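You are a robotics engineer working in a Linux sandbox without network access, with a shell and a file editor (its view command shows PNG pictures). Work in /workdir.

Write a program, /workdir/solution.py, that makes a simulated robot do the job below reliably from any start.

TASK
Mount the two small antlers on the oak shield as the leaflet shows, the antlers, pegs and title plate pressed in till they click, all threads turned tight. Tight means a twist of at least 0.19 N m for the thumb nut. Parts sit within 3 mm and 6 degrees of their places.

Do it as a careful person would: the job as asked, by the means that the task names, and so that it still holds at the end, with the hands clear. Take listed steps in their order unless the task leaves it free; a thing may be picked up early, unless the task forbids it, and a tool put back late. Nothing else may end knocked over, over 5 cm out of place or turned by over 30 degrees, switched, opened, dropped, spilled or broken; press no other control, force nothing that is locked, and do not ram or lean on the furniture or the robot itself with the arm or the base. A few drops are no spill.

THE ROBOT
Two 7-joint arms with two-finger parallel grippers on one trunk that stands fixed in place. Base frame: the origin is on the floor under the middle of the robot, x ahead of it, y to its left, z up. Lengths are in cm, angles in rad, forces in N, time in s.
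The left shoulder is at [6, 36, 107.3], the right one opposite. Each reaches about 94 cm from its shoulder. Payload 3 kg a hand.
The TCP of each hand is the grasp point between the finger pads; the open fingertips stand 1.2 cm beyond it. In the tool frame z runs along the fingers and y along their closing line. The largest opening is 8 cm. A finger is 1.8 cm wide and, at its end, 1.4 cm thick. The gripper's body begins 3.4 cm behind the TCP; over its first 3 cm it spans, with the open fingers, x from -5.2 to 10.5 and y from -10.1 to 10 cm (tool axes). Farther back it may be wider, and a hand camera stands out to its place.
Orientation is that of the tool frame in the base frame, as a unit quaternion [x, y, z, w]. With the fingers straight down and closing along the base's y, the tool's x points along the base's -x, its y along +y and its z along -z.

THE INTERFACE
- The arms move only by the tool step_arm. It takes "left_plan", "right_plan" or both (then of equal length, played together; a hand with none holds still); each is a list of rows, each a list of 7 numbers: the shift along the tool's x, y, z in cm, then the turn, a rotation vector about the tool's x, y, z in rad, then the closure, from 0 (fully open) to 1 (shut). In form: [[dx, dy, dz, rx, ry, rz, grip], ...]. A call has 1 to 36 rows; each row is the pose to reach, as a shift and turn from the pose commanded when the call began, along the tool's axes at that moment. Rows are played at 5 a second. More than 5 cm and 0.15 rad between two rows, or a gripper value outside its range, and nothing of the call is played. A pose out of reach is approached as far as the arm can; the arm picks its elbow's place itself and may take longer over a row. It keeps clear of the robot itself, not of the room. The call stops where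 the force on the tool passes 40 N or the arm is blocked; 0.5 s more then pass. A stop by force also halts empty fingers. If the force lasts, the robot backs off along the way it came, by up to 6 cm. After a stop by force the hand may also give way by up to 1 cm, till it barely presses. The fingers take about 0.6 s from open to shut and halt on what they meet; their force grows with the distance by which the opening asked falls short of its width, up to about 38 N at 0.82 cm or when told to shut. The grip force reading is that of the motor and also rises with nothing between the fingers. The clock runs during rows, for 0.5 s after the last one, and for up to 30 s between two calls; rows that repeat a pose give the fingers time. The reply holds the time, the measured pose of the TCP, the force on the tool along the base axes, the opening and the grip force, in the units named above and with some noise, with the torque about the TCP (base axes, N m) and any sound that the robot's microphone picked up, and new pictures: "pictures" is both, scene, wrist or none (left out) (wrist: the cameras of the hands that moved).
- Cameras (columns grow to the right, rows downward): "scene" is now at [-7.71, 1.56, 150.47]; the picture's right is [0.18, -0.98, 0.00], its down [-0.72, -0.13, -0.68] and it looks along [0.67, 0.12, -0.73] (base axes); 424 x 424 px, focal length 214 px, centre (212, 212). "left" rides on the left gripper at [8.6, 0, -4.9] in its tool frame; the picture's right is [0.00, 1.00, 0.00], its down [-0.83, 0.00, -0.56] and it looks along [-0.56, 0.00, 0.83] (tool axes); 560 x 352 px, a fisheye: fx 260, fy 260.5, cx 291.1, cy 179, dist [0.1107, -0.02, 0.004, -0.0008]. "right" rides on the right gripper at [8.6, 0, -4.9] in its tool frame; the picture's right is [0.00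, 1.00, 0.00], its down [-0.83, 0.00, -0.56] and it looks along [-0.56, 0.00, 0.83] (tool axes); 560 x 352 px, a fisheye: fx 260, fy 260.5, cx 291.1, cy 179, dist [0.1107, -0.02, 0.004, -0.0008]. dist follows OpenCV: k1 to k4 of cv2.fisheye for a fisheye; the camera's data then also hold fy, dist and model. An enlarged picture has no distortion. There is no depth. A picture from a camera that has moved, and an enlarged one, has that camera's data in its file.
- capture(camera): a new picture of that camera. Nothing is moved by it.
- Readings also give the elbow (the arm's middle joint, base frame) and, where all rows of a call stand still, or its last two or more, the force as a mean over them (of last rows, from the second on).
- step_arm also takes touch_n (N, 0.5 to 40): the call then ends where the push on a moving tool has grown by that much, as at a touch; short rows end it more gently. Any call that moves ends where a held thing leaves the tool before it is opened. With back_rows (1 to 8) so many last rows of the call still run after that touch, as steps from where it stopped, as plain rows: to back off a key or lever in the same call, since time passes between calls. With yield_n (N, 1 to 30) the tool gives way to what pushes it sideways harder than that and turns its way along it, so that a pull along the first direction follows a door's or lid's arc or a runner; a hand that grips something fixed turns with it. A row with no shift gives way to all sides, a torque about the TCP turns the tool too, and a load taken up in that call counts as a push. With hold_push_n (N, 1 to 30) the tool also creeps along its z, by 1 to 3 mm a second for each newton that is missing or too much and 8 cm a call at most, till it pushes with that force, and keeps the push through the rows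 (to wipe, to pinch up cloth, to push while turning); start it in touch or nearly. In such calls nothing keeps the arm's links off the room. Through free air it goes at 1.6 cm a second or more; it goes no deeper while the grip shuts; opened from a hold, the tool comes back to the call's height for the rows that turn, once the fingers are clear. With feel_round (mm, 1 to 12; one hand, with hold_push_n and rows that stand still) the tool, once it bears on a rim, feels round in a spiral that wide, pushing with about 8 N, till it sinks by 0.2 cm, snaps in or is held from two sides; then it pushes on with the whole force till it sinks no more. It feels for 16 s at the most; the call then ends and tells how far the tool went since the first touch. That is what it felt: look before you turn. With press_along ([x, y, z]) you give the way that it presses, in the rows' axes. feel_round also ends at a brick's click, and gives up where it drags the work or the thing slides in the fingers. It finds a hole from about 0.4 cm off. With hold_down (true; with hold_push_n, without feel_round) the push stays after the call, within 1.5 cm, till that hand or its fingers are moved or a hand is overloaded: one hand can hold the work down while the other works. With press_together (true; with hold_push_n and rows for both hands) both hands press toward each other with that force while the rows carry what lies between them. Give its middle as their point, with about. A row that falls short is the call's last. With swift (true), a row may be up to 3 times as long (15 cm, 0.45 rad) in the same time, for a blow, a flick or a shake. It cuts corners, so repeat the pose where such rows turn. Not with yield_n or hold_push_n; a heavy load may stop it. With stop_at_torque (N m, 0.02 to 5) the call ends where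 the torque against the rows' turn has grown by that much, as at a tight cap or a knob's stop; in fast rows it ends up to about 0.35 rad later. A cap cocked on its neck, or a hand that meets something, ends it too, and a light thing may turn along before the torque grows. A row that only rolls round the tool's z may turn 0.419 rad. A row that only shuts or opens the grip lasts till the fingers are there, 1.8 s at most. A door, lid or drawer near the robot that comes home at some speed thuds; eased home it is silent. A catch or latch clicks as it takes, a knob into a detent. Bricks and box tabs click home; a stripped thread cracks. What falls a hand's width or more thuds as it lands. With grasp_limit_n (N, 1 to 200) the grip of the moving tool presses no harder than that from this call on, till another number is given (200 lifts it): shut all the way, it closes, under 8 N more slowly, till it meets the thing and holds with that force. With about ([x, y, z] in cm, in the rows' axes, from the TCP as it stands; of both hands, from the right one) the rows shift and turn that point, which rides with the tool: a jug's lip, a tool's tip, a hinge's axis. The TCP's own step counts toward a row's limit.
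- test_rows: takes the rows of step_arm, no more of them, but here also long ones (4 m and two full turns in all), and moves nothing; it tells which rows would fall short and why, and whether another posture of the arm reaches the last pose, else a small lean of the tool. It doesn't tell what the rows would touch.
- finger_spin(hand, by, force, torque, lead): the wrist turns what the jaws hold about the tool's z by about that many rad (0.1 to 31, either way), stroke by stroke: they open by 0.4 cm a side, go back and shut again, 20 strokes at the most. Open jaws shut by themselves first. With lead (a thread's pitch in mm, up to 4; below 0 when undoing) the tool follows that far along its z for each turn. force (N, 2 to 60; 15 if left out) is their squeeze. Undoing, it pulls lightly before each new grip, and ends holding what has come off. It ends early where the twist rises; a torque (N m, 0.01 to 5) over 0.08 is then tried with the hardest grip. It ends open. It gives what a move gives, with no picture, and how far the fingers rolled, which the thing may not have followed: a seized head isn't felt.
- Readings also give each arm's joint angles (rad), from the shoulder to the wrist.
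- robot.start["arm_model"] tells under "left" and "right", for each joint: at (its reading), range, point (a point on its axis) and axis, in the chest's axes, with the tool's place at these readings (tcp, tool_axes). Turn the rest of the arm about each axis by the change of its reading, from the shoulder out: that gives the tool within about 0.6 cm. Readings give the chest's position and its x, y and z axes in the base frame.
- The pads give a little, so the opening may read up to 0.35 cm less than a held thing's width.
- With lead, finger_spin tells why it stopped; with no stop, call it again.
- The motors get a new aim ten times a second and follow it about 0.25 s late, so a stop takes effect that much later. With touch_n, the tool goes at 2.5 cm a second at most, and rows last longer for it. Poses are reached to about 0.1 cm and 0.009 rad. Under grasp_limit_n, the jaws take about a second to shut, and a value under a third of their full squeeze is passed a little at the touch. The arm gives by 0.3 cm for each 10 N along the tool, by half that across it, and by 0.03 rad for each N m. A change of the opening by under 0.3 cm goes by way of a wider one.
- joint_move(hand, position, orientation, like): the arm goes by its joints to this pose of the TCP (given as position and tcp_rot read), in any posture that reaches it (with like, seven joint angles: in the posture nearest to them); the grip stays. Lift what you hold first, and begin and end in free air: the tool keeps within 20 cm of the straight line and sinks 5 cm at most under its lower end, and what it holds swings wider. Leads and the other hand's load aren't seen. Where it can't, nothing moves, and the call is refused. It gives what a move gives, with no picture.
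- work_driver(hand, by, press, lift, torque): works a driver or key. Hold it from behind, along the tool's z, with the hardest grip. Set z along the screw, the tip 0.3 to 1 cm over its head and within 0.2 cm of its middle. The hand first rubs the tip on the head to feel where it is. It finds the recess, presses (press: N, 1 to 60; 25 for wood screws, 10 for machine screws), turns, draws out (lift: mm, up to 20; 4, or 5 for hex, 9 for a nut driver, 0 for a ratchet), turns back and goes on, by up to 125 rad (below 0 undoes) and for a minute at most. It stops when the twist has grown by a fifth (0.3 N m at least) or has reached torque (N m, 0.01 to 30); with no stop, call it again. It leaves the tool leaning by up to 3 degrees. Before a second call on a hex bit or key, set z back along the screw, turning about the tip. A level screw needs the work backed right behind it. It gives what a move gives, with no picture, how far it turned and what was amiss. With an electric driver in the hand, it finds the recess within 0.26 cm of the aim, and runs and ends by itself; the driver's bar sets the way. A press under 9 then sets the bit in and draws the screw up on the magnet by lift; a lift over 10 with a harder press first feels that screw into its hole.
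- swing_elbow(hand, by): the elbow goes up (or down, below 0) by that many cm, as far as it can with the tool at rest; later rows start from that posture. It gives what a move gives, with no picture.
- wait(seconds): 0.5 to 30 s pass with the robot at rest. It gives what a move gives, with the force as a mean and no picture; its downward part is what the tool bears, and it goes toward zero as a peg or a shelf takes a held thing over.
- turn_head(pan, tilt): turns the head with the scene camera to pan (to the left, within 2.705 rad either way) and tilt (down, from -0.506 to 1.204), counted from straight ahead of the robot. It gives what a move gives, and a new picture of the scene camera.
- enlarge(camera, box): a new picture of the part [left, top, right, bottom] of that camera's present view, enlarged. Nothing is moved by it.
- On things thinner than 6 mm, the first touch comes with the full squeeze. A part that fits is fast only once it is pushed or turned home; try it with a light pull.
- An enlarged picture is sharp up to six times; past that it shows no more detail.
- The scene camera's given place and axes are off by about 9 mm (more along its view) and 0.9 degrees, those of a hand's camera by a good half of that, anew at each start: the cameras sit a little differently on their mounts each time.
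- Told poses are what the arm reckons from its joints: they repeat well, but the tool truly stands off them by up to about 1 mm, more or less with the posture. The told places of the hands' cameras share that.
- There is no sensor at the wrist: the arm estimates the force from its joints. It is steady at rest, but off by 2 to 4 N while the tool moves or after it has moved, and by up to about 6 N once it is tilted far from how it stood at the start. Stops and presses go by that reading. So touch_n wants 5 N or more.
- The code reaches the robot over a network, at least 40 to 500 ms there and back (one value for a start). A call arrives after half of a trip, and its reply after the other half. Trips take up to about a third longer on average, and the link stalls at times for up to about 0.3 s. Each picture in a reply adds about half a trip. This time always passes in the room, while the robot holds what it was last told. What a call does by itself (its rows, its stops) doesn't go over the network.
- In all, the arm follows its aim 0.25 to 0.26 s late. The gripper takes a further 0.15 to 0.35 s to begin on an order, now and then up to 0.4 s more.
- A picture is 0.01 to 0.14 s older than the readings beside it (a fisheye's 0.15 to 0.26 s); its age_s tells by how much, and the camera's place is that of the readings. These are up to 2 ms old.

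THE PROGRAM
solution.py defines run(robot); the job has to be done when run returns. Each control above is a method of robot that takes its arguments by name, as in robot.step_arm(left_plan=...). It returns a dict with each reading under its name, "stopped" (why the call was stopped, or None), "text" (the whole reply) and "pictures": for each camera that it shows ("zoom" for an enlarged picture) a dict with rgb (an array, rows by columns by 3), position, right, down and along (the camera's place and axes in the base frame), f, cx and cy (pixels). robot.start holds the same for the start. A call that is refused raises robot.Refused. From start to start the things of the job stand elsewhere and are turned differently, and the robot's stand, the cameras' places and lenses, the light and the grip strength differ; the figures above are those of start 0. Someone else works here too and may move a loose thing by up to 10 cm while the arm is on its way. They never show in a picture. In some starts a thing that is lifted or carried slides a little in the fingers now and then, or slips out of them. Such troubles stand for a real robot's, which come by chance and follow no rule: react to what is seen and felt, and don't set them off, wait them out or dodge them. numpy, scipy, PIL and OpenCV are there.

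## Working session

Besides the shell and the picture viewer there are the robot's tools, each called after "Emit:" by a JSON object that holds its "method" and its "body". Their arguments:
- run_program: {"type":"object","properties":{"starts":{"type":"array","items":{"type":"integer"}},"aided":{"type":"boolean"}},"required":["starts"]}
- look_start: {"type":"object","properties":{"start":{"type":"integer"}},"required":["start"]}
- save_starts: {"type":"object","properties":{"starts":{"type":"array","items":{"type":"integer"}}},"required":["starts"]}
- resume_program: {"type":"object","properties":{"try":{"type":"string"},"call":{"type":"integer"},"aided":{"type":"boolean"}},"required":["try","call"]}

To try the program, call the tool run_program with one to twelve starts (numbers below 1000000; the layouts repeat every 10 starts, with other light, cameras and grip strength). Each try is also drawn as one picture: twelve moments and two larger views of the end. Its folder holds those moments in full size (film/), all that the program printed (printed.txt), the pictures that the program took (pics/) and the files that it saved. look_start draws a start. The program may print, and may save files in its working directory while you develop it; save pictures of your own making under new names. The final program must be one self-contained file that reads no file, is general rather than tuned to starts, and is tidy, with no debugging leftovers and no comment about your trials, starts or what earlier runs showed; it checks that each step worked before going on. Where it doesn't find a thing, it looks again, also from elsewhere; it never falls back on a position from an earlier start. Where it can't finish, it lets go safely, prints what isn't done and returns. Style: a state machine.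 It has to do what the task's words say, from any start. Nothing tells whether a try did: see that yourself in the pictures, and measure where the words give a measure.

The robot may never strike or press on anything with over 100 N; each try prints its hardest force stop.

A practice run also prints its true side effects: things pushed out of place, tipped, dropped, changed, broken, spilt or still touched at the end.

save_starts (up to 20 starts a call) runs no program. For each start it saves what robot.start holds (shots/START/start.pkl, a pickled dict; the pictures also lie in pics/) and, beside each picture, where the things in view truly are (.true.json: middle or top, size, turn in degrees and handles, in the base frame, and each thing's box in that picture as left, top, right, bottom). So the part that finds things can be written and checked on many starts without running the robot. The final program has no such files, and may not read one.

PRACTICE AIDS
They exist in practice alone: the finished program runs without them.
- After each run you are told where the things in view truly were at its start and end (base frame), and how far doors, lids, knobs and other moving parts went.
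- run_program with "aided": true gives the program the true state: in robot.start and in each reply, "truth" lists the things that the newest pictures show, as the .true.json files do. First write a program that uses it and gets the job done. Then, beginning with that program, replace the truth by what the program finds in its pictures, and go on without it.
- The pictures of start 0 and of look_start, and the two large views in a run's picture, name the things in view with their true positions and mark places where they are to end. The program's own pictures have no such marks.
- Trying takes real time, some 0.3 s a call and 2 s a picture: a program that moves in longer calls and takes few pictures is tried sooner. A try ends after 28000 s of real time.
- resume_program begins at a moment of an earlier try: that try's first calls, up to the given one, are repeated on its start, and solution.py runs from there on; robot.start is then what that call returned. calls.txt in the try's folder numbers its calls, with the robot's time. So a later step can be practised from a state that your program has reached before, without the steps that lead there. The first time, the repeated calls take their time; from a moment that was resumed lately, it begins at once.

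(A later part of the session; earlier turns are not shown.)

```bash
cd /workdir; ls -la . dev runs; wc -l dev/*.py; cat dev/s1_base.py dev/s2_shapes.py
```

```text
.:
total 64
drwxr-xr-x  7 agent agent  4096 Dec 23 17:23 .
drwxr-xr-x 22 root  root   4096 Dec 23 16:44 ..
drwxr-xr-x  2 agent agent  4096 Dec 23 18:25 dev
drwxr-xr-x  2 agent agent  4096 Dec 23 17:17 pics
drwxr-xr-x 23 agent agent  4096 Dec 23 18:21 runs
drwxr-xr-x 12 agent agent  4096 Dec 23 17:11 shots
-rw-r--r--  1 agent agent 31995 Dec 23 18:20 solution.py
drwxr-xr-x  3 agent agent  4096 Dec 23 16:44 start0
-rw-r--r--  1 agent agent   573 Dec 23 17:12 tab.py

dev:
total 180
drwxr-xr-x 2 agent agent  4096 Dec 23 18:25 .
drwxr-xr-x 7 agent agent  4096 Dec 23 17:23 ..
-rw-r--r-- 1 agent agent  1010 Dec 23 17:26 ba1.py
-rw-r--r-- 1 agent agent  6686 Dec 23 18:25 cal13.pkl
-rw-r--r-- 1 agent agent   457 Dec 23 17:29 cal7.pkl
-rw-r--r-- 1 agent agent  4372 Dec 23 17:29 cal7.py
-rw-r--r-- 1 agent agent   772 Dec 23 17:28 cal7b.py
-rw-r--r-- 1 agent agent  1933 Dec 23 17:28 cal7c.py
-rw-r--r-- 1 agent agent  1151 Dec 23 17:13 e1.py
-rw-r--r-- 1 agent agent  1127 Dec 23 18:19 e10.py
-rw-r--r-- 1 agent agent  1283 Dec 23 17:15 e2.py
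-rw-r--r-- 1 agent agent  1542 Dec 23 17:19 e3.py
-rw-r--r-- 1 agent agent  2022 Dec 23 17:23 e4.py
-rw-r--r-- 1 agent agent  1722 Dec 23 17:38 e5.py
-rw-r--r-- 1 agent agent  2425 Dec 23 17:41 e6.py
-rw-r--r-- 1 agent agent   287 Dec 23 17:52 e7.py
-rw-r--r-- 1 agent agent  3094 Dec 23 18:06 e8.py
-rw-r--r-- 1 agent agent  1309 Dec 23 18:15 e9.py
-rw-r--r-- 1 agent agent  3043 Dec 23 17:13 lib0.py
-rw-r--r-- 1 agent agent   329 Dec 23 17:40 lm.py
-rw-r--r-- 1 agent agent  1977 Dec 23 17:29 m1.py
-rw-r--r-- 1 agent agent   428 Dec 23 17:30 m2.py
-rw-r--r-- 1 agent agent  2601 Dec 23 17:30 m3.py
-rw-r--r-- 1 agent agent  3882 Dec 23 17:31 m4.py
-rw-r--r-- 1 agent agent  1423 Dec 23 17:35 m5.py
-rw-r--r-- 1 agent agent   898 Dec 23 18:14 m6.py
-rw-r--r-- 1 agent agent   328 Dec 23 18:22 m7.py
-rw-r--r-- 1 agent agent  1149 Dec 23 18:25 m8.py
-rwxr-xr-x 1 agent agent   198 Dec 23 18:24 mk.sh
-rw-r--r-- 1 agent agent  1013 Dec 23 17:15 mont.py
-rw-r--r-- 1 agent agent  2800 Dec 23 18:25 off.py
-rw-r--r-- 1 agent agent  1652 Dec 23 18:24 s1_base.py
-rw-r--r-- 1 agent agent  7463 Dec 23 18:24 s2_shapes.py
-rw-r--r-- 1 agent agent  5842 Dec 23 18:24 s2b_kit.py
-rw-r--r-- 1 agent agent 11533 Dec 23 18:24 s3_vision.py
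-rw-r--r-- 1 agent agent  4382 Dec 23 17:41 s4_arm.py
-rw-r--r-- 1 agent agent   459 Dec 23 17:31 ten.pkl
-rw-r--r-- 1 agent agent  2180 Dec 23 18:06 xlib.py

runs:
total 92
drwxr-xr-x 23 agent agent 4096 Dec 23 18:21 .
drwxr-xr-x  7 agent agent 4096 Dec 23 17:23 ..
drwxr-xr-x  3 agent agent 4096 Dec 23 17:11 002_start1
drwxr-xr-x  4 agent agent 4096 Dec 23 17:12 003_start1
drwxr-xr-x  4 agent agent 4096 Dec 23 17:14 004_start1
drwxr-xr-x  4 agent agent 4096 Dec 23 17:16 005_start1
drwxr-xr-x  4 agent agent 4096 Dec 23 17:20 006_start1
drwxr-xr-x  4 agent agent 4096 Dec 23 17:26 007_start7
drwxr-xr-x  4 agent agent 4096 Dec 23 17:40 008_start0
drwxr-xr-x  4 agent agent 4096 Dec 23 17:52 009_start0
drwxr-xr-x  4 agent agent 4096 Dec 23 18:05 010_start0
drwxr-xr-x  4 agent agent 4096 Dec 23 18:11 011_start0
drwxr-xr-x  4 agent agent 4096 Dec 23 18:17 012_start1
drwxr-xr-x  4 agent agent 4096 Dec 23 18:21 013_start10
drwxr-xr-x  4 agent agent 4096 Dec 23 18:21 013_start11
drwxr-xr-x  4 agent agent 4096 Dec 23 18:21 013_start12
drwxr-xr-x  4 agent agent 4096 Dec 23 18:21 013_start13
drwxr-xr-x  4 agent agent 4096 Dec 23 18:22 013_start14
drwxr-xr-x  4 agent agent 4096 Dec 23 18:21 013_start15
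drwxr-xr-x  4 agent agent 4096 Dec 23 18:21 013_start16
drwxr-xr-x  4 agent agent 4096 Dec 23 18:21 013_start17
drwxr-xr-x  4 agent agent 4096 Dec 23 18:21 013_start18
drwxr-xr-x  4 agent agent 4096 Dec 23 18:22 013_start19
   20 dev/ba1.py
   69 dev/cal7.py
   15 dev/cal7b.py
   27 dev/cal7c.py
   22 dev/e1.py
   22 dev/e10.py
   20 dev/e2.py
   22 dev/e3.py
   42 dev/e4.py
   32 dev/e5.py
   33 dev/e6.py
    7 dev/e7.py
   45 dev/e8.py
   19 dev/e9.py
   60 dev/lib0.py
    5 dev/lm.py
   28 dev/m1.py
   10 dev/m2.py
   44 dev/m3.py
   62 dev/m4.py
   18 dev/m5.py
   16 dev/m6.py
    7 dev/m7.py
   20 dev/m8.py
   18 dev/mont.py
   46 dev/off.py
   76 dev/s1_base.py
  152 dev/s2_shapes.py
  157 dev/s2b_kit.py
  237 dev/s3_vision.py
   98 dev/s4_arm.py
   45 dev/xlib.py
 1494 total
from functools import cached_property

import numpy as np
import cv2
from scipy.interpolate import CubicSpline
from scipy.optimize import least_squares
from scipy.spatial import ConvexHull
from scipy.spatial.transform import Rotation

# ---------------------------------------------------------------- geometry

UP = np.array([0.0, 0.0, 1.0])
DOWN = np.diag([-1.0, 1.0, -1.0])


def unit(v):
    v = np.asarray(v, float)
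    return v / np.maximum(np.linalg.norm(v, axis=-1, keepdims=True), 1e-12)


def rot(x=0.0, y=0.0, z=0.0):
    return cv2.Rodrigues(np.array([x, y, z], float))[0]


def rotvec(R):
    return Rotation.from_matrix(R).as_rotvec()


def frame(p=(0, 0, 0), R=np.eye(3)):
    T = np.eye(4)
    T[:3, :3], T[:3, 3] = R, p
    return T


def flat(x, y, z, yaw=0.0):
    return frame((x, y, z), rot(z=yaw))


def twist(v):
    return frame(v[:3], rot(*v[3:]))


def inv(T):
    return frame(-T[:3, :3].T @ T[:3, 3], T[:3, :3].T)


def apply(T, P):
    return np.asarray(P, float) @ T[:3, :3].T + T[:3, 3]


def shifted(T, d):
    return frame(T[:3, 3] + np.asarray(d, float), T[:3, :3])


def yaw_of(T):
    return float(np.arctan2(T[1, 0], T[0, 0]))


def tilt_of(T):
    return float(np.arccos(np.clip(T[2, 2], -1, 1)))


def wrap(a):
    return (a + np.pi) % (2 * np.pi) - np.pi


def swing(a, b):
    """The smallest rotation that takes direction a to direction b."""
    axis = np.cross(a, b)
    return rot(*(unit(axis) * np.arctan2(np.linalg.norm(axis), np.dot(a, b))))


def gap(A, B):
    """Distance and angle between two poses."""
    return np.linalg.norm(A[:3, 3] - B[:3, 3]), np.linalg.norm(rotvec(A[:3, :3].T @ B[:3, :3]))


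# ---------------------------------------------------------------- shapes

def circle(r, x=0.0, y=0.0, n=32):
    a = np.arange(n) * 2 * np.pi / n
    return np.c_[x + r * np.cos(a), y + r * np.sin(a)]


def oblong(a, b, r=0.0, x=0.0, y=0.0):
    """Outline of a rectangle with half sides a and b and corners of radius r."""
    points = []
    for k, (sx, sy) in enumerate([(1, 1), (-1, 1), (-1, -1), (1, -1)]):
        for t in (np.linspace(0, 1, 7) if r else [0.5]):
            angle = (k + t) * np.pi / 2
            points.append((x + sx * (a - r) + r * np.cos(angle), y + sy * (b - r) + r * np.sin(angle)))
    return np.array(points)


def along(outline, step, least=20):
    """Evenly spread points on a closed outline, and the directions there."""
    a = np.asarray(outline, float)
    d = np.roll(a, -1, 0) - a
    length = np.linalg.norm(d, axis=1)
    ends = np.cumsum(length)
    n = max(least, int(ends[-1] / step))
    s = (np.arange(n) + 0.5) * ends[-1] / n
    k = np.searchsorted(ends, s)
    return a[k] + d[k] * (1 - (ends[k] - s) / length[k])[:, None], unit(d[k])


def level(points, z):
    points = np.reshape(points, (-1, 2))
    return np.c_[points, np.full(len(points), float(z))]


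class Shape:
    """What a kind of thing looks like and what room it takes, in its own frame."""

    def __init__(self, colour=None, turns=1):
        self.colour = colour
        self.turns = turns                  # how many turns about its z look alike; 0 if it is round
        self.edges = np.zeros((0, 13))      # point, tangent, both faces' normals, weight
        self.rings = np.zeros((0, 9))       # middle, axis, radius, slope, weight
        self.balls = np.zeros((0, 4))       # solid spheres, which hide its own edges behind them
        self.pieces = []                    # surface points of its convex pieces
        self.openings = []                  # outlines of the holes that one sees through
        self.rests = [np.eye(4)]            # the ways it can lie on a level support, the usual one first

    @cached_property
    def body(self):
        return np.vstack(self.pieces)

    @cached_property
    def middle(self):
        return (self.body.min(0) + self.body.max(0)) / 2

    @cached_property
    def radius(self):
        return float(np.linalg.norm(self.body - self.middle, axis=1).max())

    @cached_property
    def hulls(self):
        """The corners and the bounding planes of each piece."""
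        hulls = [ConvexHull(piece) for piece in self.pieces]
        return [(h.points[h.vertices], np.unique(h.equations.round(3), axis=0)) for h in hulls]

    def rim(self, outline, z, face=1, weight=1.0, step=0.3):
        """The upper (face 1) or lower (face -1) edge of an upright wall."""
        p, t = along(outline, step)
        n = len(p)
        rows = np.c_[level(p, z), level(t, 0), np.tile(UP * face, (n, 1)),
                     level(t[:, ::-1] * [1, -1], 0), np.full(n, weight)]
        self.edges = np.vstack([self.edges, rows])

    def hole(self, outline, z, weight=1.0, step=0.15, face=1):
        self.rim(outline[::-1], z, face, weight, step)

    def line(self, a, b, first, second, weight=1.0, n=16):
        a, b = np.array(a, float), np.array(b, float)
        p = a + np.linspace(0.06, 0.94, n)[:, None] * (b - a)
        self.edges = np.vstack([self.edges, np.c_[p, np.tile(np.r_[unit(b - a), first, second, weight], (n, 1))]])

    def prism(self, outline, low, high, step=0.7):
        wall = np.vstack([along(outline, step, 8)[0], outline[::1 + len(outline) // 20]])
        spans = [np.arange(a + step, b, 1.4 * step) for a, b in zip(wall.min(0), wall.max(0))]
        cap = [p for p in np.stack(np.meshgrid(*spans), -1).reshape(-1, 2)
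               if cv2.pointPolygonTest(outline.astype(np.float32), tuple(map(float, p)), False) > 0]
        levels = np.linspace(low, high, 2 + int((high - low) / step))
        self.pieces.append(np.vstack([level(wall, z) for z in levels] + [level(cap, high)]))

    def lathe(self, profile, x=0.0, y=0.0, weight=1.0, step=0.15):
        """The side of an upright turned shape with a profile of (height, radius)."""
        for (z0, r0), (z1, r1) in zip(profile[:-1], profile[1:]):
            n = int(round((z1 - z0) / step))
            for t in (np.arange(n) + 0.5) / max(n, 1):
                row = [x, y, z0 + t * (z1 - z0), 0, 0, 1, r0 + t * (r1 - r0), (r1 - r0) / (z1 - z0), weight]
                self.rings = np.vstack([self.rings, row])

    def tube(self, knots, weight=1.0, each=6):
        """A smooth tapering tube through knots of (x, y, z, radius)."""
        spline = CubicSpline(np.arange(len(knots)), np.asarray(knots, float))
        s = np.linspace(0, len(knots) - 1, each * (len(knots) - 1) + 1)
        p, d = spline(s), spline(s, 1)
        speed = np.linalg.norm(d[:, :3], axis=1)
        self.rings = np.vstack([self.rings, np.c_[p[:, :3], unit(d[:, :3]), p[:, 3], d[:, 3] / speed,
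                                                  np.full(len(s), weight)]])
        self.balls = np.vstack([self.balls, p])
        for k in range(0, len(s) - 1, each):
            self.pieces.append(np.vstack([q[:3] + q[3] * level(circle(1, n=8), 0) @ swing(UP, unit(t[:3])).T
                                          for q, t in zip(p[k:k + each + 1:2], d[k::2])]))

    def contour(self, eye):
        """Points and tangents of the edges seen from eye, with weights that are 0 where hidden."""
        e, r = self.edges, self.rings
        view = unit(eye - e[:, :3])
        seen = np.maximum((view * e[:, 6:9]).sum(1), (view * e[:, 9:12]).sum(1)) > 0.06
        points, tangents, weights = [e[:, :3]], [e[:, 3:6]], [e[:, 12] * seen]
        w = eye - r[:, :3]
        height = (w * r[:, 3:6]).sum(1)
        across = w - height[:, None] * r[:, 3:6]
        cos = (r[:, 6] + r[:, 7] * height) / np.maximum(np.linalg.norm(across, axis=1), 1e-6)
        seen, cos = np.abs(cos) < 0.97, np.clip(cos, -1, 1)[:, None]
        u = unit(across)
        for side in (-1, 1):
            out = cos * u + side * np.sqrt(1 - cos ** 2) * np.cross(r[:, 3:6], u)
            p = r[:, :3] + r[:, 6:7] * out
            points.append(p)
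            tangents.append(unit(np.cross(out - r[:, 7:8] * r[:, 3:6], eye - p)))
            weights.append(r[:, 8] * seen)
        points, tangents, weights = np.vstack(points), np.vstack(tangents), np.concatenate(weights)
        if len(self.balls):
            to = self.balls[:, :3] - eye
            rays = points - eye
            far = np.linalg.norm(rays, axis=1, keepdims=True)
            depth = (rays / far) @ to.T
            miss = (to ** 2).sum(1) - depth ** 2 + np.maximum(depth - far, 0) ** 2
            weights = weights * ~(miss < (0.9 * self.balls[:, 3]) ** 2).any(1)
        return points, tangents, weights

    def hides(self, points, eye, margin):
        """Which of the points it hides from eye."""
        hidden = np.zeros(len(points), bool)
        rays = eye - points
        t = np.clip(((self.middle - points) * rays).sum(1) / (rays ** 2).sum(1), 0, 1)
        near = np.linalg.norm(points + t[:, None] * rays - self.middle, axis=1) < self.radius + margin
        for _, planes in self.hulls if near.any() else ():
            rate = rays[near] @ planes[:, :3].T + 1e-9
            cut = (margin - planes[:, 3] - points[near] @ planes[:, :3].T) / rate
            hidden[near] |= np.where(rate < 0, cut, 0).max(1) < np.where(rate > 0, cut, 1).min(1)
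        return hidden
```

```bash
cd /workdir; cat dev/s2b_kit.py dev/s3_vision.py
```

```text
# ---------------------------------------------------------------- the kit, in cm

TABLE = 74.0
FACE = 2.0
STUDS = [(-6.2, 6.3), (6.2, 6.3)]
STUD_TOP = 7.0
PEG_HOLES = [(-6.2, -3.7), (6.2, -3.7), (0.0, -7.2)]
PLATE_HOLES = [(-2.8, 0.0), (2.8, 0.0)]
BOSSES = [(-2.25, 0.0), (2.25, 0.0)]
SHIELD_HALF = [(0, -11.7), (4.1, -10.3), (7.5, -8.0), (9.9, -4.8), (11.15, -1.0), (11.45, 4.0),
               (11.45, 10.2), (9.5, 12.0), (4.0, 12.9), (0, 13.2)]
PEG_PROFILE = [(0.0, 0.48), (1.2, 0.48), (1.21, 0.9), (1.8, 0.9), (2.25, 0.63), (4.1, 0.66),
               (4.6, 1.2), (5.4, 1.2), (5.65, 0.95), (5.8, 0.4)]
BEAM = [(0.0, 0.0, 1.0, 1.2), (0.12, 0.25, 1.98, 1.1), (0.91, 0.98, 3.57, 1.05), (2.58, 2.45, 4.98, 0.97),
        (5.04, 4.7, 6.04, 0.93), (7.22, 8.27, 7.0, 0.75), (6.81, 11.9, 8.21, 0.48), (6.1, 13.4, 8.8, 0.17)]
TINE = [(4.2, 6.45, 6.6, 0.6), (3.5, 8.2, 6.9, 0.45), (2.66, 10.09, 7.09, 0.17)]
BROW = [(0.8, 2.7, 4.5, 0.55), (0.4, 3.9, 4.9, 0.42), (0.1, 5.1, 5.0, 0.17)]
TENON = (0.48, 1.85)


def make_shield():
    s = Shape('oak')
    outline = np.array(SHIELD_HALF + [(-x, y) for x, y in SHIELD_HALF[-2:0:-1]])
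    s.rim(outline, FACE, step=0.4)
    s.rim(outline, 0.0, -1, 0.3, 0.8)
    for x, y in PEG_HOLES:
        s.hole(circle(0.52, x, y), FACE)
    for x, y in PLATE_HOLES:
        s.hole(circle(0.26, x, y), FACE, 0.6)
    s.prism(outline, 0, FACE, 1.0)
    for x, y in STUDS:
        s.lathe([(FACE + 0.2, 0.3), (STUD_TOP - 0.1, 0.3)], x, y, 0.7, 0.2)
        s.prism(circle(0.3, x, y, 8), FACE, STUD_TOP)
    return s


def make_sheet(colour, a, b, r, thick, windows=()):
    s = Shape(colour, 2)
    outline = oblong(a, b, r)
    s.rim(outline, thick)
    s.rim(outline, 0.0, -1, 0.4, 0.5)
    for x, _ in STUDS:
        s.hole(circle(0.365, x), thick, 2.0, 0.08)
    for x, _ in windows:
        s.hole(circle(1.15, x), thick, 1.0, 0.2)
    s.prism(outline, 0, thick)
    return s


def make_block():
    s = Shape('walnut', 2)
    outline = oblong(8.1, 2.5, 1.9)
    s.rim(oblong(8.0, 2.4, 1.8), 2.3, 1, 0.4)
    s.rim(oblong(8.05, 2.45, 1.85), 0.1, -1, 0.3, 0.5)
    for x, _ in STUDS:
        s.hole(circle(0.365, x), 2.4, 2.0, 0.08)
    for x, _ in BOSSES:
        s.hole(oblong(0.52, 0.52, 0, x), 3.5, 2.0, 0.12)
        s.prism(circle(1.05, x), 2.4, 3.5)
    s.prism(outline, 0, 2.4)
    return s


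def make_ring(colour, outer, inner, thick):
    s = Shape(colour, 0)
    s.rim(circle(outer, n=64), thick, step=0.12)
    s.rim(circle(outer, n=64), 0.0, -1, 0.5, 0.15)
    s.hole(circle(inner, n=48), thick, step=0.1)
    s.prism(circle(outer), 0, thick)
    s.openings.append(level(circle(inner), thick))
    return s


def make_nut():
    s = Shape('brass', 0)
    s.rim(circle(1.14, n=64), 1.6, step=0.12)
    s.rim(circle(1.2, n=64), 0.55, -1, 0.6, 0.15)
    s.hole(circle(0.325), 1.6, 1.5, 0.07)
    s.lathe([(0.6, 1.21), (1.5, 1.21)], weight=0.6)
    s.prism(circle(1.22), 0.5, 1.6)
    s.prism(circle(0.7), 0, 0.5)
    return s


def make_plate():
    s = Shape('brass')
    s.rim(oblong(3.57, 1.17), 1.67, step=0.15)
    s.rim(oblong(3.57, 1.17), 1.23, -1, 0.6, 0.2)
    s.rim(oblong(3.3, 1.0), 1.7, step=0.15)
    s.prism(oblong(3.6, 1.2), 1.2, 1.7)
    for x, _ in PLATE_HOLES:
        s.prism(circle(0.22, x, 0, 8), 0, 1.2)
    return s


def make_peg():
    s = Shape('walnut', 0)
    s.lathe(PEG_PROFILE, step=0.1)
    s.rim(circle(0.48), 0.0, -1, 1.0, 0.1)
    s.rim(circle(0.9), 1.2, -1, 1.0, 0.15)
    s.rim(circle(1.2), 4.6, -1, 0.6, 0.2)
    s.rim(circle(1.17), 5.5, 1, 0.4, 0.2)
    s.balls = np.array([(0, 0, z, r) for z, r in ((1.7, 0.75), (2.3, 0.63), (2.9, 0.64), (3.5, 0.65), (4.1, 0.7))]
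                       + [(x, y, 5.0, 0.55) for x, y in circle(0.62, n=12)]
                       + [(x, y, 1.5, 0.32) for x, y in circle(0.58, n=14)] + [(0, 0, 5.0, 0.85)])
    for r, low, high in ((0.48, 0, 1.2), (0.9, 1.2, 2.0), (0.66, 2.0, 4.4), (1.2, 4.4, 5.7)):
        s.prism(circle(r, n=12), low, high)
    return s


def make_antler(side, tines):
    """side is 1 for the antler that spreads toward its own +x, -1 for its mirror image."""
    s = Shape('bone')
    for knots in [BEAM] + tines:
        s.tube(np.array(knots) * [side, 1, 1, 1])
    h, length = TENON
    sides = [np.array(n, float) for n in ((1, 0, 0), (0, 1, 0), (-1, 0, 0), (0, -1, 0))]
    for a, b in zip(sides, sides[1:] + sides[:1]):
        corner = h * (a + b)
        s.line(corner - length * UP, corner, a, b, 2.0, 20)
        s.line(corner - length * UP, h * (a - b) - length * UP, a, -UP, 2.0, 10)
    s.balls = np.vstack([s.balls, [(x, y, 0.25, 0.45) for x, y in circle(1.15, n=20)]])
    s.prism(oblong(h, h), -length, 0)
    s.prism(circle(1.55), 0, 0.7)
    s.rests = [frame((0, 0, 1.6), rot(y=-0.288 * side) @ rot(x=-0.779))]
    return s


def make_board():
    s = Shape('pine')
    outline = oblong(12.5, 5.5, 0.4)
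    s.rim(outline, 1.5, step=0.4)
    s.rim(outline, 0.0, -1, 0.3, 0.8)
    for x, r in ((-9.3, 0.57), (-3.8, 0.57), (1.7, 0.57), (5.2, 0.34), (10.8, 0.34)):
        s.hole(circle(r, x, 3.1), 1.5)
    s.prism(outline, 0, 1.5)
    s.prism(oblong(12.3, 0.7, 0, 0, -2.7), 1.5, 2.3)
    return s


def make_tray():
    s = Shape('pine', 2)
    s.rim(oblong(9.5, 8.0), 0.6, step=0.4)
    s.prism(oblong(9.5, 8.0), 0, 0.6)
    for x in (-3.9, 3.9):
        s.prism(oblong(0.4, 7.5, 0, x), 0.6, 1.6)
    return s


SHAPES = {
    'shield': make_shield(), 'board': make_board(), 'tray': make_tray(),
    'pad': make_sheet('felt', 9.3, 3.0, 2.2, 0.5), 'cover': make_sheet('oak', 8.1, 2.5, 1.9, 0.4, BOSSES),
    'block': make_block(), 'washer': make_ring('steel', 1.25, 0.335, 0.4),
    'collar': make_ring('brass', 1.74, 1.11, 0.6), 'nut': make_nut(), 'plate': make_plate(), 'peg': make_peg(),
    'forked antler': make_antler(-1, [TINE]), 'three-point antler': make_antler(1, [TINE, BROW]),
}


# ---------------------------------------------------------------- pictures

MOUNT = frame((8.59, 0.0, -4.86), rot(y=-0.5974) @ rot(z=np.pi / 2))
OPPONENT = np.array([[0.33, 0.33, 0.33], [0.7, 0.0, -0.7], [-0.6, 1.2, -0.6]], np.float32)


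def make_finger():
    """The finger on the tool's +y side, with its pad at y = 0."""
    s = Shape()
    for half, section in ((0.9, ((0.0, -0.6), (0.0, 1.2), (1.3, 1.2), (1.4, -0.6))),
                          (1.05, ((0.6, -0.6), (1.4, -0.6), (1.3, -2.0), (2.6, -2.0), (1.1, -3.5), (2.6, -3.5)))):
        s.pieces.append(np.array([(x, y, z) for x in np.linspace(-half, half, 3) for y, z in section]))
    return s


FINGER = make_finger()


class Camera:
    """A hand's camera: the correction of its told place, and the table's colour as it sees it."""

    def __init__(self):
        self.fix = np.eye(4)
        self.table = None


class View:
    """One picture of a hand's camera."""

    def __init__(self, picture, camera, width):
        self.camera, self.width, self.rgb = camera, width, picture['rgb']
        axes = np.array([picture['right'], picture['down'], picture['along']], float).T
        self.told = frame(picture['position'], Rotation.from_matrix(axes).as_matrix())
        self.tool = self.told @ inv(MOUNT)
        self.f = np.array([picture['f'], picture.get('fy', picture['f'])])
        self.centre = np.array([picture['cx'], picture['cy']]) - 0.5
        self.dist = picture.get('dist')
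        self.size = np.array(self.rgb.shape[1::-1])
        self.feat = cv2.GaussianBlur(self.rgb.astype(np.float32) @ OPPONENT.T, (0, 0), 0.8)
        grain = self.feat - cv2.GaussianBlur(self.feat, (0, 0), 2.0)
        self.noise = float(np.median(np.linalg.norm(grain, axis=2)))
        self.cache = {}

    @property
    def pose(self):
        return self.told @ self.camera.fix

    def project(self, points, pose=None):
        return lens(apply(inv(self.pose if pose is None else pose), points), self.f, self.centre, self.dist)

    def scale(self, point):
        """Pixels for each cm at this point."""
        return self.f[0] / np.linalg.norm(point - self.pose[:3, 3])

    def within(self, uv, margin=3):
        return (uv > margin).all(-1) & (uv < self.size - 1 - margin).all(-1)

    def pick(self, image, uv):
        q = np.clip(np.rint(uv), 0, self.size - 1).astype(int)
        return image[q[..., 1], q[..., 0]]

    def fingers(self):
        return [(FINGER, self.tool @ flat(0, 0, 0, turn) @ flat(0, self.width / 2, 0)) for turn in (0, np.pi)]

    def shows(self, points, covers=(), margin=0.15):
        """Which points lie in the picture, behind neither the fingers nor the (shape, pose) pairs in covers."""
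        shown = self.within(self.project(points), 5)
        for shape, T in self.fingers() + list(covers):
            back = inv(T)
            shown[shown] = ~shape.hides(apply(back, points[shown]), apply(back, self.pose[:3, 3]), margin)
        return shown

    def silhouette(self, shape, T, box=None):
        """A mask of the shape in the picture, or in the box (left, top, width, height) of it."""
        left, top, width, height = box or (0, 0, *self.size)
        mask = np.zeros((height, width), np.uint8)
        own = inv(self.pose) @ T
        for value, outlines in ((1, [corners for corners, _ in shape.hulls]), (0, shape.openings)):
            for points in outlines:
                points = apply(own, points)
                points = points[points[:, 2] > 0.3]
                if len(points) > 2:
                    uv = np.clip(lens(points, self.f, self.centre, self.dist) - (left, top), -3000, 3000)
                    cv2.fillConvexPoly(mask, cv2.convexHull(np.rint(uv * 4).astype(np.int32)), value, shift=2)
        return mask

    def slopes(self, blur):
        """Products of the colour gradients, relative to the brightness, at this blur."""
        blur = round(2 ** (round(2 * np.log2(max(blur, 0.7))) / 2), 2)
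        if blur not in self.cache:
            smooth = cv2.GaussianBlur(self.feat, (0, 0), blur)
            gain = np.hypot(blur, 1.2) * 2.5 / (smooth[..., :1] + 8)
            gy, gx = (g * gain for g in np.gradient(smooth, axis=(0, 1)))
            self.cache[blur] = np.stack([(gx * gx).sum(2), (gx * gy).sum(2), (gy * gy).sum(2)], -1)
        return self.cache[blur]

    def find_edges(self, uv, normal, reach):
        """How far along each normal the nearest strong edge lies, and how much to trust it."""
        s = np.arange(-np.ceil(reach) - 1.5, np.ceil(reach) + 1.6, 0.5)
        tangent = normal[:, ::-1] * [1, -1]
        profile = 0
        for side in (-1.5, 0.0, 1.5):
            q = ((uv + side * tangent)[:, None] + s[None, :, None] * normal[:, None]).astype(np.float32)
            profile = profile + cv2.remap(self.feat, q[..., 0], q[..., 1], cv2.INTER_LINEAR,
                                          borderMode=cv2.BORDER_REPLICATE) / 3
        slope = np.linalg.norm(profile[:, 4:] - profile[:, :-4], axis=2)
        s = s[2:-2]
        peak = (slope[:, 1:-1] >= slope[:, :-2]) & (slope[:, 1:-1] > slope[:, 2:])
        k = 1 + np.argmax(slope[:, 1:-1] * peak * np.exp(-(s[1:-1] / reach) ** 2), 1)
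        i = np.arange(len(uv))
        a, b, c = slope[i, k - 1], slope[i, k], slope[i, k + 1]
        offset = s[k] + 0.25 * np.clip((a - c) / np.minimum(a - 2 * b + c, -1e-6), -1, 1)
        floor = 2.0 * self.noise + 0.02 * profile[..., 0].mean(1)
        return offset, np.clip(b / floor - 0.8, 0, 1) * peak[i, k - 1]


def lens(v, f, centre, dist):
    """Pixels of points given in a camera's own frame."""
    if dist is None:
        return v[..., :2] / np.maximum(v[..., 2:], 1e-3) * f + centre
    r = np.maximum(np.linalg.norm(v[..., :2], axis=-1, keepdims=True), 1e-9)
    a = np.minimum(np.arctan2(r, v[..., 2:]), 1.6)
    a2 = a * a
    return v[..., :2] / r * a * (1 + a2 * (dist[0] + a2 * (dist[1] + a2 * (dist[2] + a2 * dist[3])))) * f + centre


class Sight:
    """The edges of one shape that one view shows."""

    def __init__(self, view, shape, T, covers):
        self.view, self.shape = view, shape
        own, _, weights = shape.contour(apply(inv(T), view.pose[:3, 3]))
        self.shown = view.shows(apply(T, own), covers)
        self.share = (weights * self.shown).sum() / max(weights.sum(), 1e-9)

    def place(self, T, pivot):
        """Works out the edges' pixels and normals, and how they move with a twist about pivot."""
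        view = self.view
        own, tangents, weights = self.shape.contour(apply(inv(T), view.pose[:3, 3]))
        points = apply(T, own)
        uv = view.project(points)
        self.keep = keep = (weights > 0) & self.shown & view.within(uv)
        points, self.own, self.uv, self.weight = points[keep], own[keep], uv[keep], weights[keep]
        moves = [tangents[keep] @ T[:3, :3].T] + [np.tile(a, (len(points), 1)) for a in pivot[:3, :3].T]
        moves += [np.cross(a, points - pivot[:3, 3]) for a in pivot[:3, :3].T]
        motion = np.moveaxis(view.project(points + 1e-3 * np.array(moves)) - self.uv, 0, -1) * 1e3
        self.normal, self.motion = unit(motion[..., 0])[:, ::-1] * [1, -1], motion[..., 1:]
        return len(points)


def moved(T, pivot, x):
    return pivot @ twist(x) @ inv(pivot) @ T


def search(sights, T, pivot, span, step):
    """The pose on a grid of twists about pivot whose edges lie best on those of the pictures."""
    arm = np.abs(apply(inv(pivot) @ T, sights[0].shape.body)).max(0)
    lever = np.r_[1, 1, 1, np.hypot(arm[1], arm[2]), np.hypot(arm[0], arm[2]), np.hypot(arm[0], arm[1])]
    while np.prod(2 * np.ceil(span * lever / step) + 1) > 6000:
        step *= 1.15
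    grid = np.stack(np.meshgrid(*[np.linspace(-s, s, 2 * int(np.ceil(s * k / step)) + 1)
                                  for s, k in zip(span, lever)]), -1).reshape(-1, 6)
    score, total = np.zeros(len(grid)), 1e-9
    for sight in sights:
        some = slice(None, None, 1 + sight.place(T, pivot) // 220)
        view, n, w = sight.view, sight.normal[some], sight.weight[some]
        uv = sight.uv[some] + np.moveaxis(sight.motion[some] @ grid.T, -1, 0)
        j = view.pick(view.slopes(0.45 * step * view.scale(T[:3, 3])), uv)
        strength = np.sqrt(np.maximum((j * np.c_[n[:, 0] ** 2, 2 * n[:, 0] * n[:, 1], n[:, 1] ** 2]).sum(2), 0))
        score += (strength / (strength + 0.2)) @ w
        total += w.sum()
    score = score / total - 0.01 * ((grid / np.maximum(span, 1e-9)) ** 2).sum(1)
    return moved(T, pivot, grid[np.argmax(score)]), step


class Fit:
    """A pose, the share of the visible edges that agree with it, and the share that is visible."""

    def __init__(self, pose, sights):
        self.pose, self.sights = pose, sights
        agree = sum((s.weight * s.trust)[np.abs(s.offset) < max(1.5, 0.035 * s.view.scale(pose[:3, 3]))].sum()
                    for s in sights)
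        self.match = agree / max(sum(s.weight.sum() for s in sights), 1e-9)
        self.seen = max((s.share for s in sights), default=0.0)


def refine(sights, T, pivot, sigma, prior, reach):
    """Least squares on the edges; sigma is how far each part of the twist from prior is trusted."""
    sigma = np.maximum(np.asarray(sigma, float), 1e-4)
    change = inv(pivot) @ T @ inv(prior) @ pivot
    x = np.r_[change[:3, 3], rotvec(change[:3, :3])]
    for shrink in (1.0, 1.0, 0.7, 0.5, 0.35, 0.25, 0.2, 0.2):
        sights = [s for s in sights if s.place(T, pivot)]
        rows = [np.zeros((0, 9))]
        for s in sights:
            pixels = max(2.5, shrink * reach * s.view.scale(T[:3, 3]))
            s.offset, s.trust = s.view.find_edges(s.uv, s.normal, pixels)
            rows.append(np.c_[np.einsum('na,nak->nk', s.normal, s.motion), s.offset, s.weight * s.trust,
                              np.full(len(s.uv), pixels)])
        rows = np.vstack(rows)
        A, b, weight, dx = rows[:, :6], rows[:, 6], rows[:, 7], np.zeros(6)
        for k in range(5):
            w = 0.1 * weight / (1 + ((b - A @ dx) / (rows[:, 8] * (0.6 if k < 2 else 0.3))) ** 2)
            dx = np.linalg.solve((A.T * w) @ A + np.diag(sigma ** -2), (A.T * w) @ b - x / sigma ** 2)
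        x += dx
        T = moved(prior, pivot, x)
    return Fit(T, sights)


def fit(shape, T, views, span, sigma, pivot=None, covers=(), step=0.2):
    """Finds a shape's pose near T: on a grid of twists about pivot within span first, then finely."""
    def sighted(pose):
        return [s for s in (Sight(view, shape, pose, covers) for view in views) if s.share > 0.04]

    prior, span = T, np.array(span, float)
    pivot = frame(apply(T, shape.middle)) if pivot is None else pivot
    sights = sighted(T)
    while span.any() and sights:
        T, used = search(sights, T, pivot, span, step)
        span, sights = span * 0.35 * (used > 1.4 * step), sighted(T)
    return refine(sights, T, pivot, sigma, prior, step)


def calibrate(camera, sights, T):
    """Corrects the camera's place by sights of one thing that lies flat, and gives that thing's pose."""
    def misses(x):
        rows = [x[:6] / [1, 1, 1, 0.02, 0.02, 0.02]]
        for s in sights:
            uv = s.view.project(apply(T @ flat(x[6], x[7], 0, x[8]), s.own), s.view.told @ twist(x[:6]))
            rows.append((((uv - s.uv) * s.normal).sum(1) - s.offset) * np.sqrt(s.weight * s.trust))
        return np.concatenate(rows)

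    x = least_squares(misses, np.zeros(9), loss='soft_l1', f_scale=0.7, x_scale=[1, 1, 1, 0.05, 0.05, 0.05, 1, 1, 0.1]).x
    camera.fix = twist(x[:6])
    return T @ flat(x[6], x[7], 0, x[8])
```

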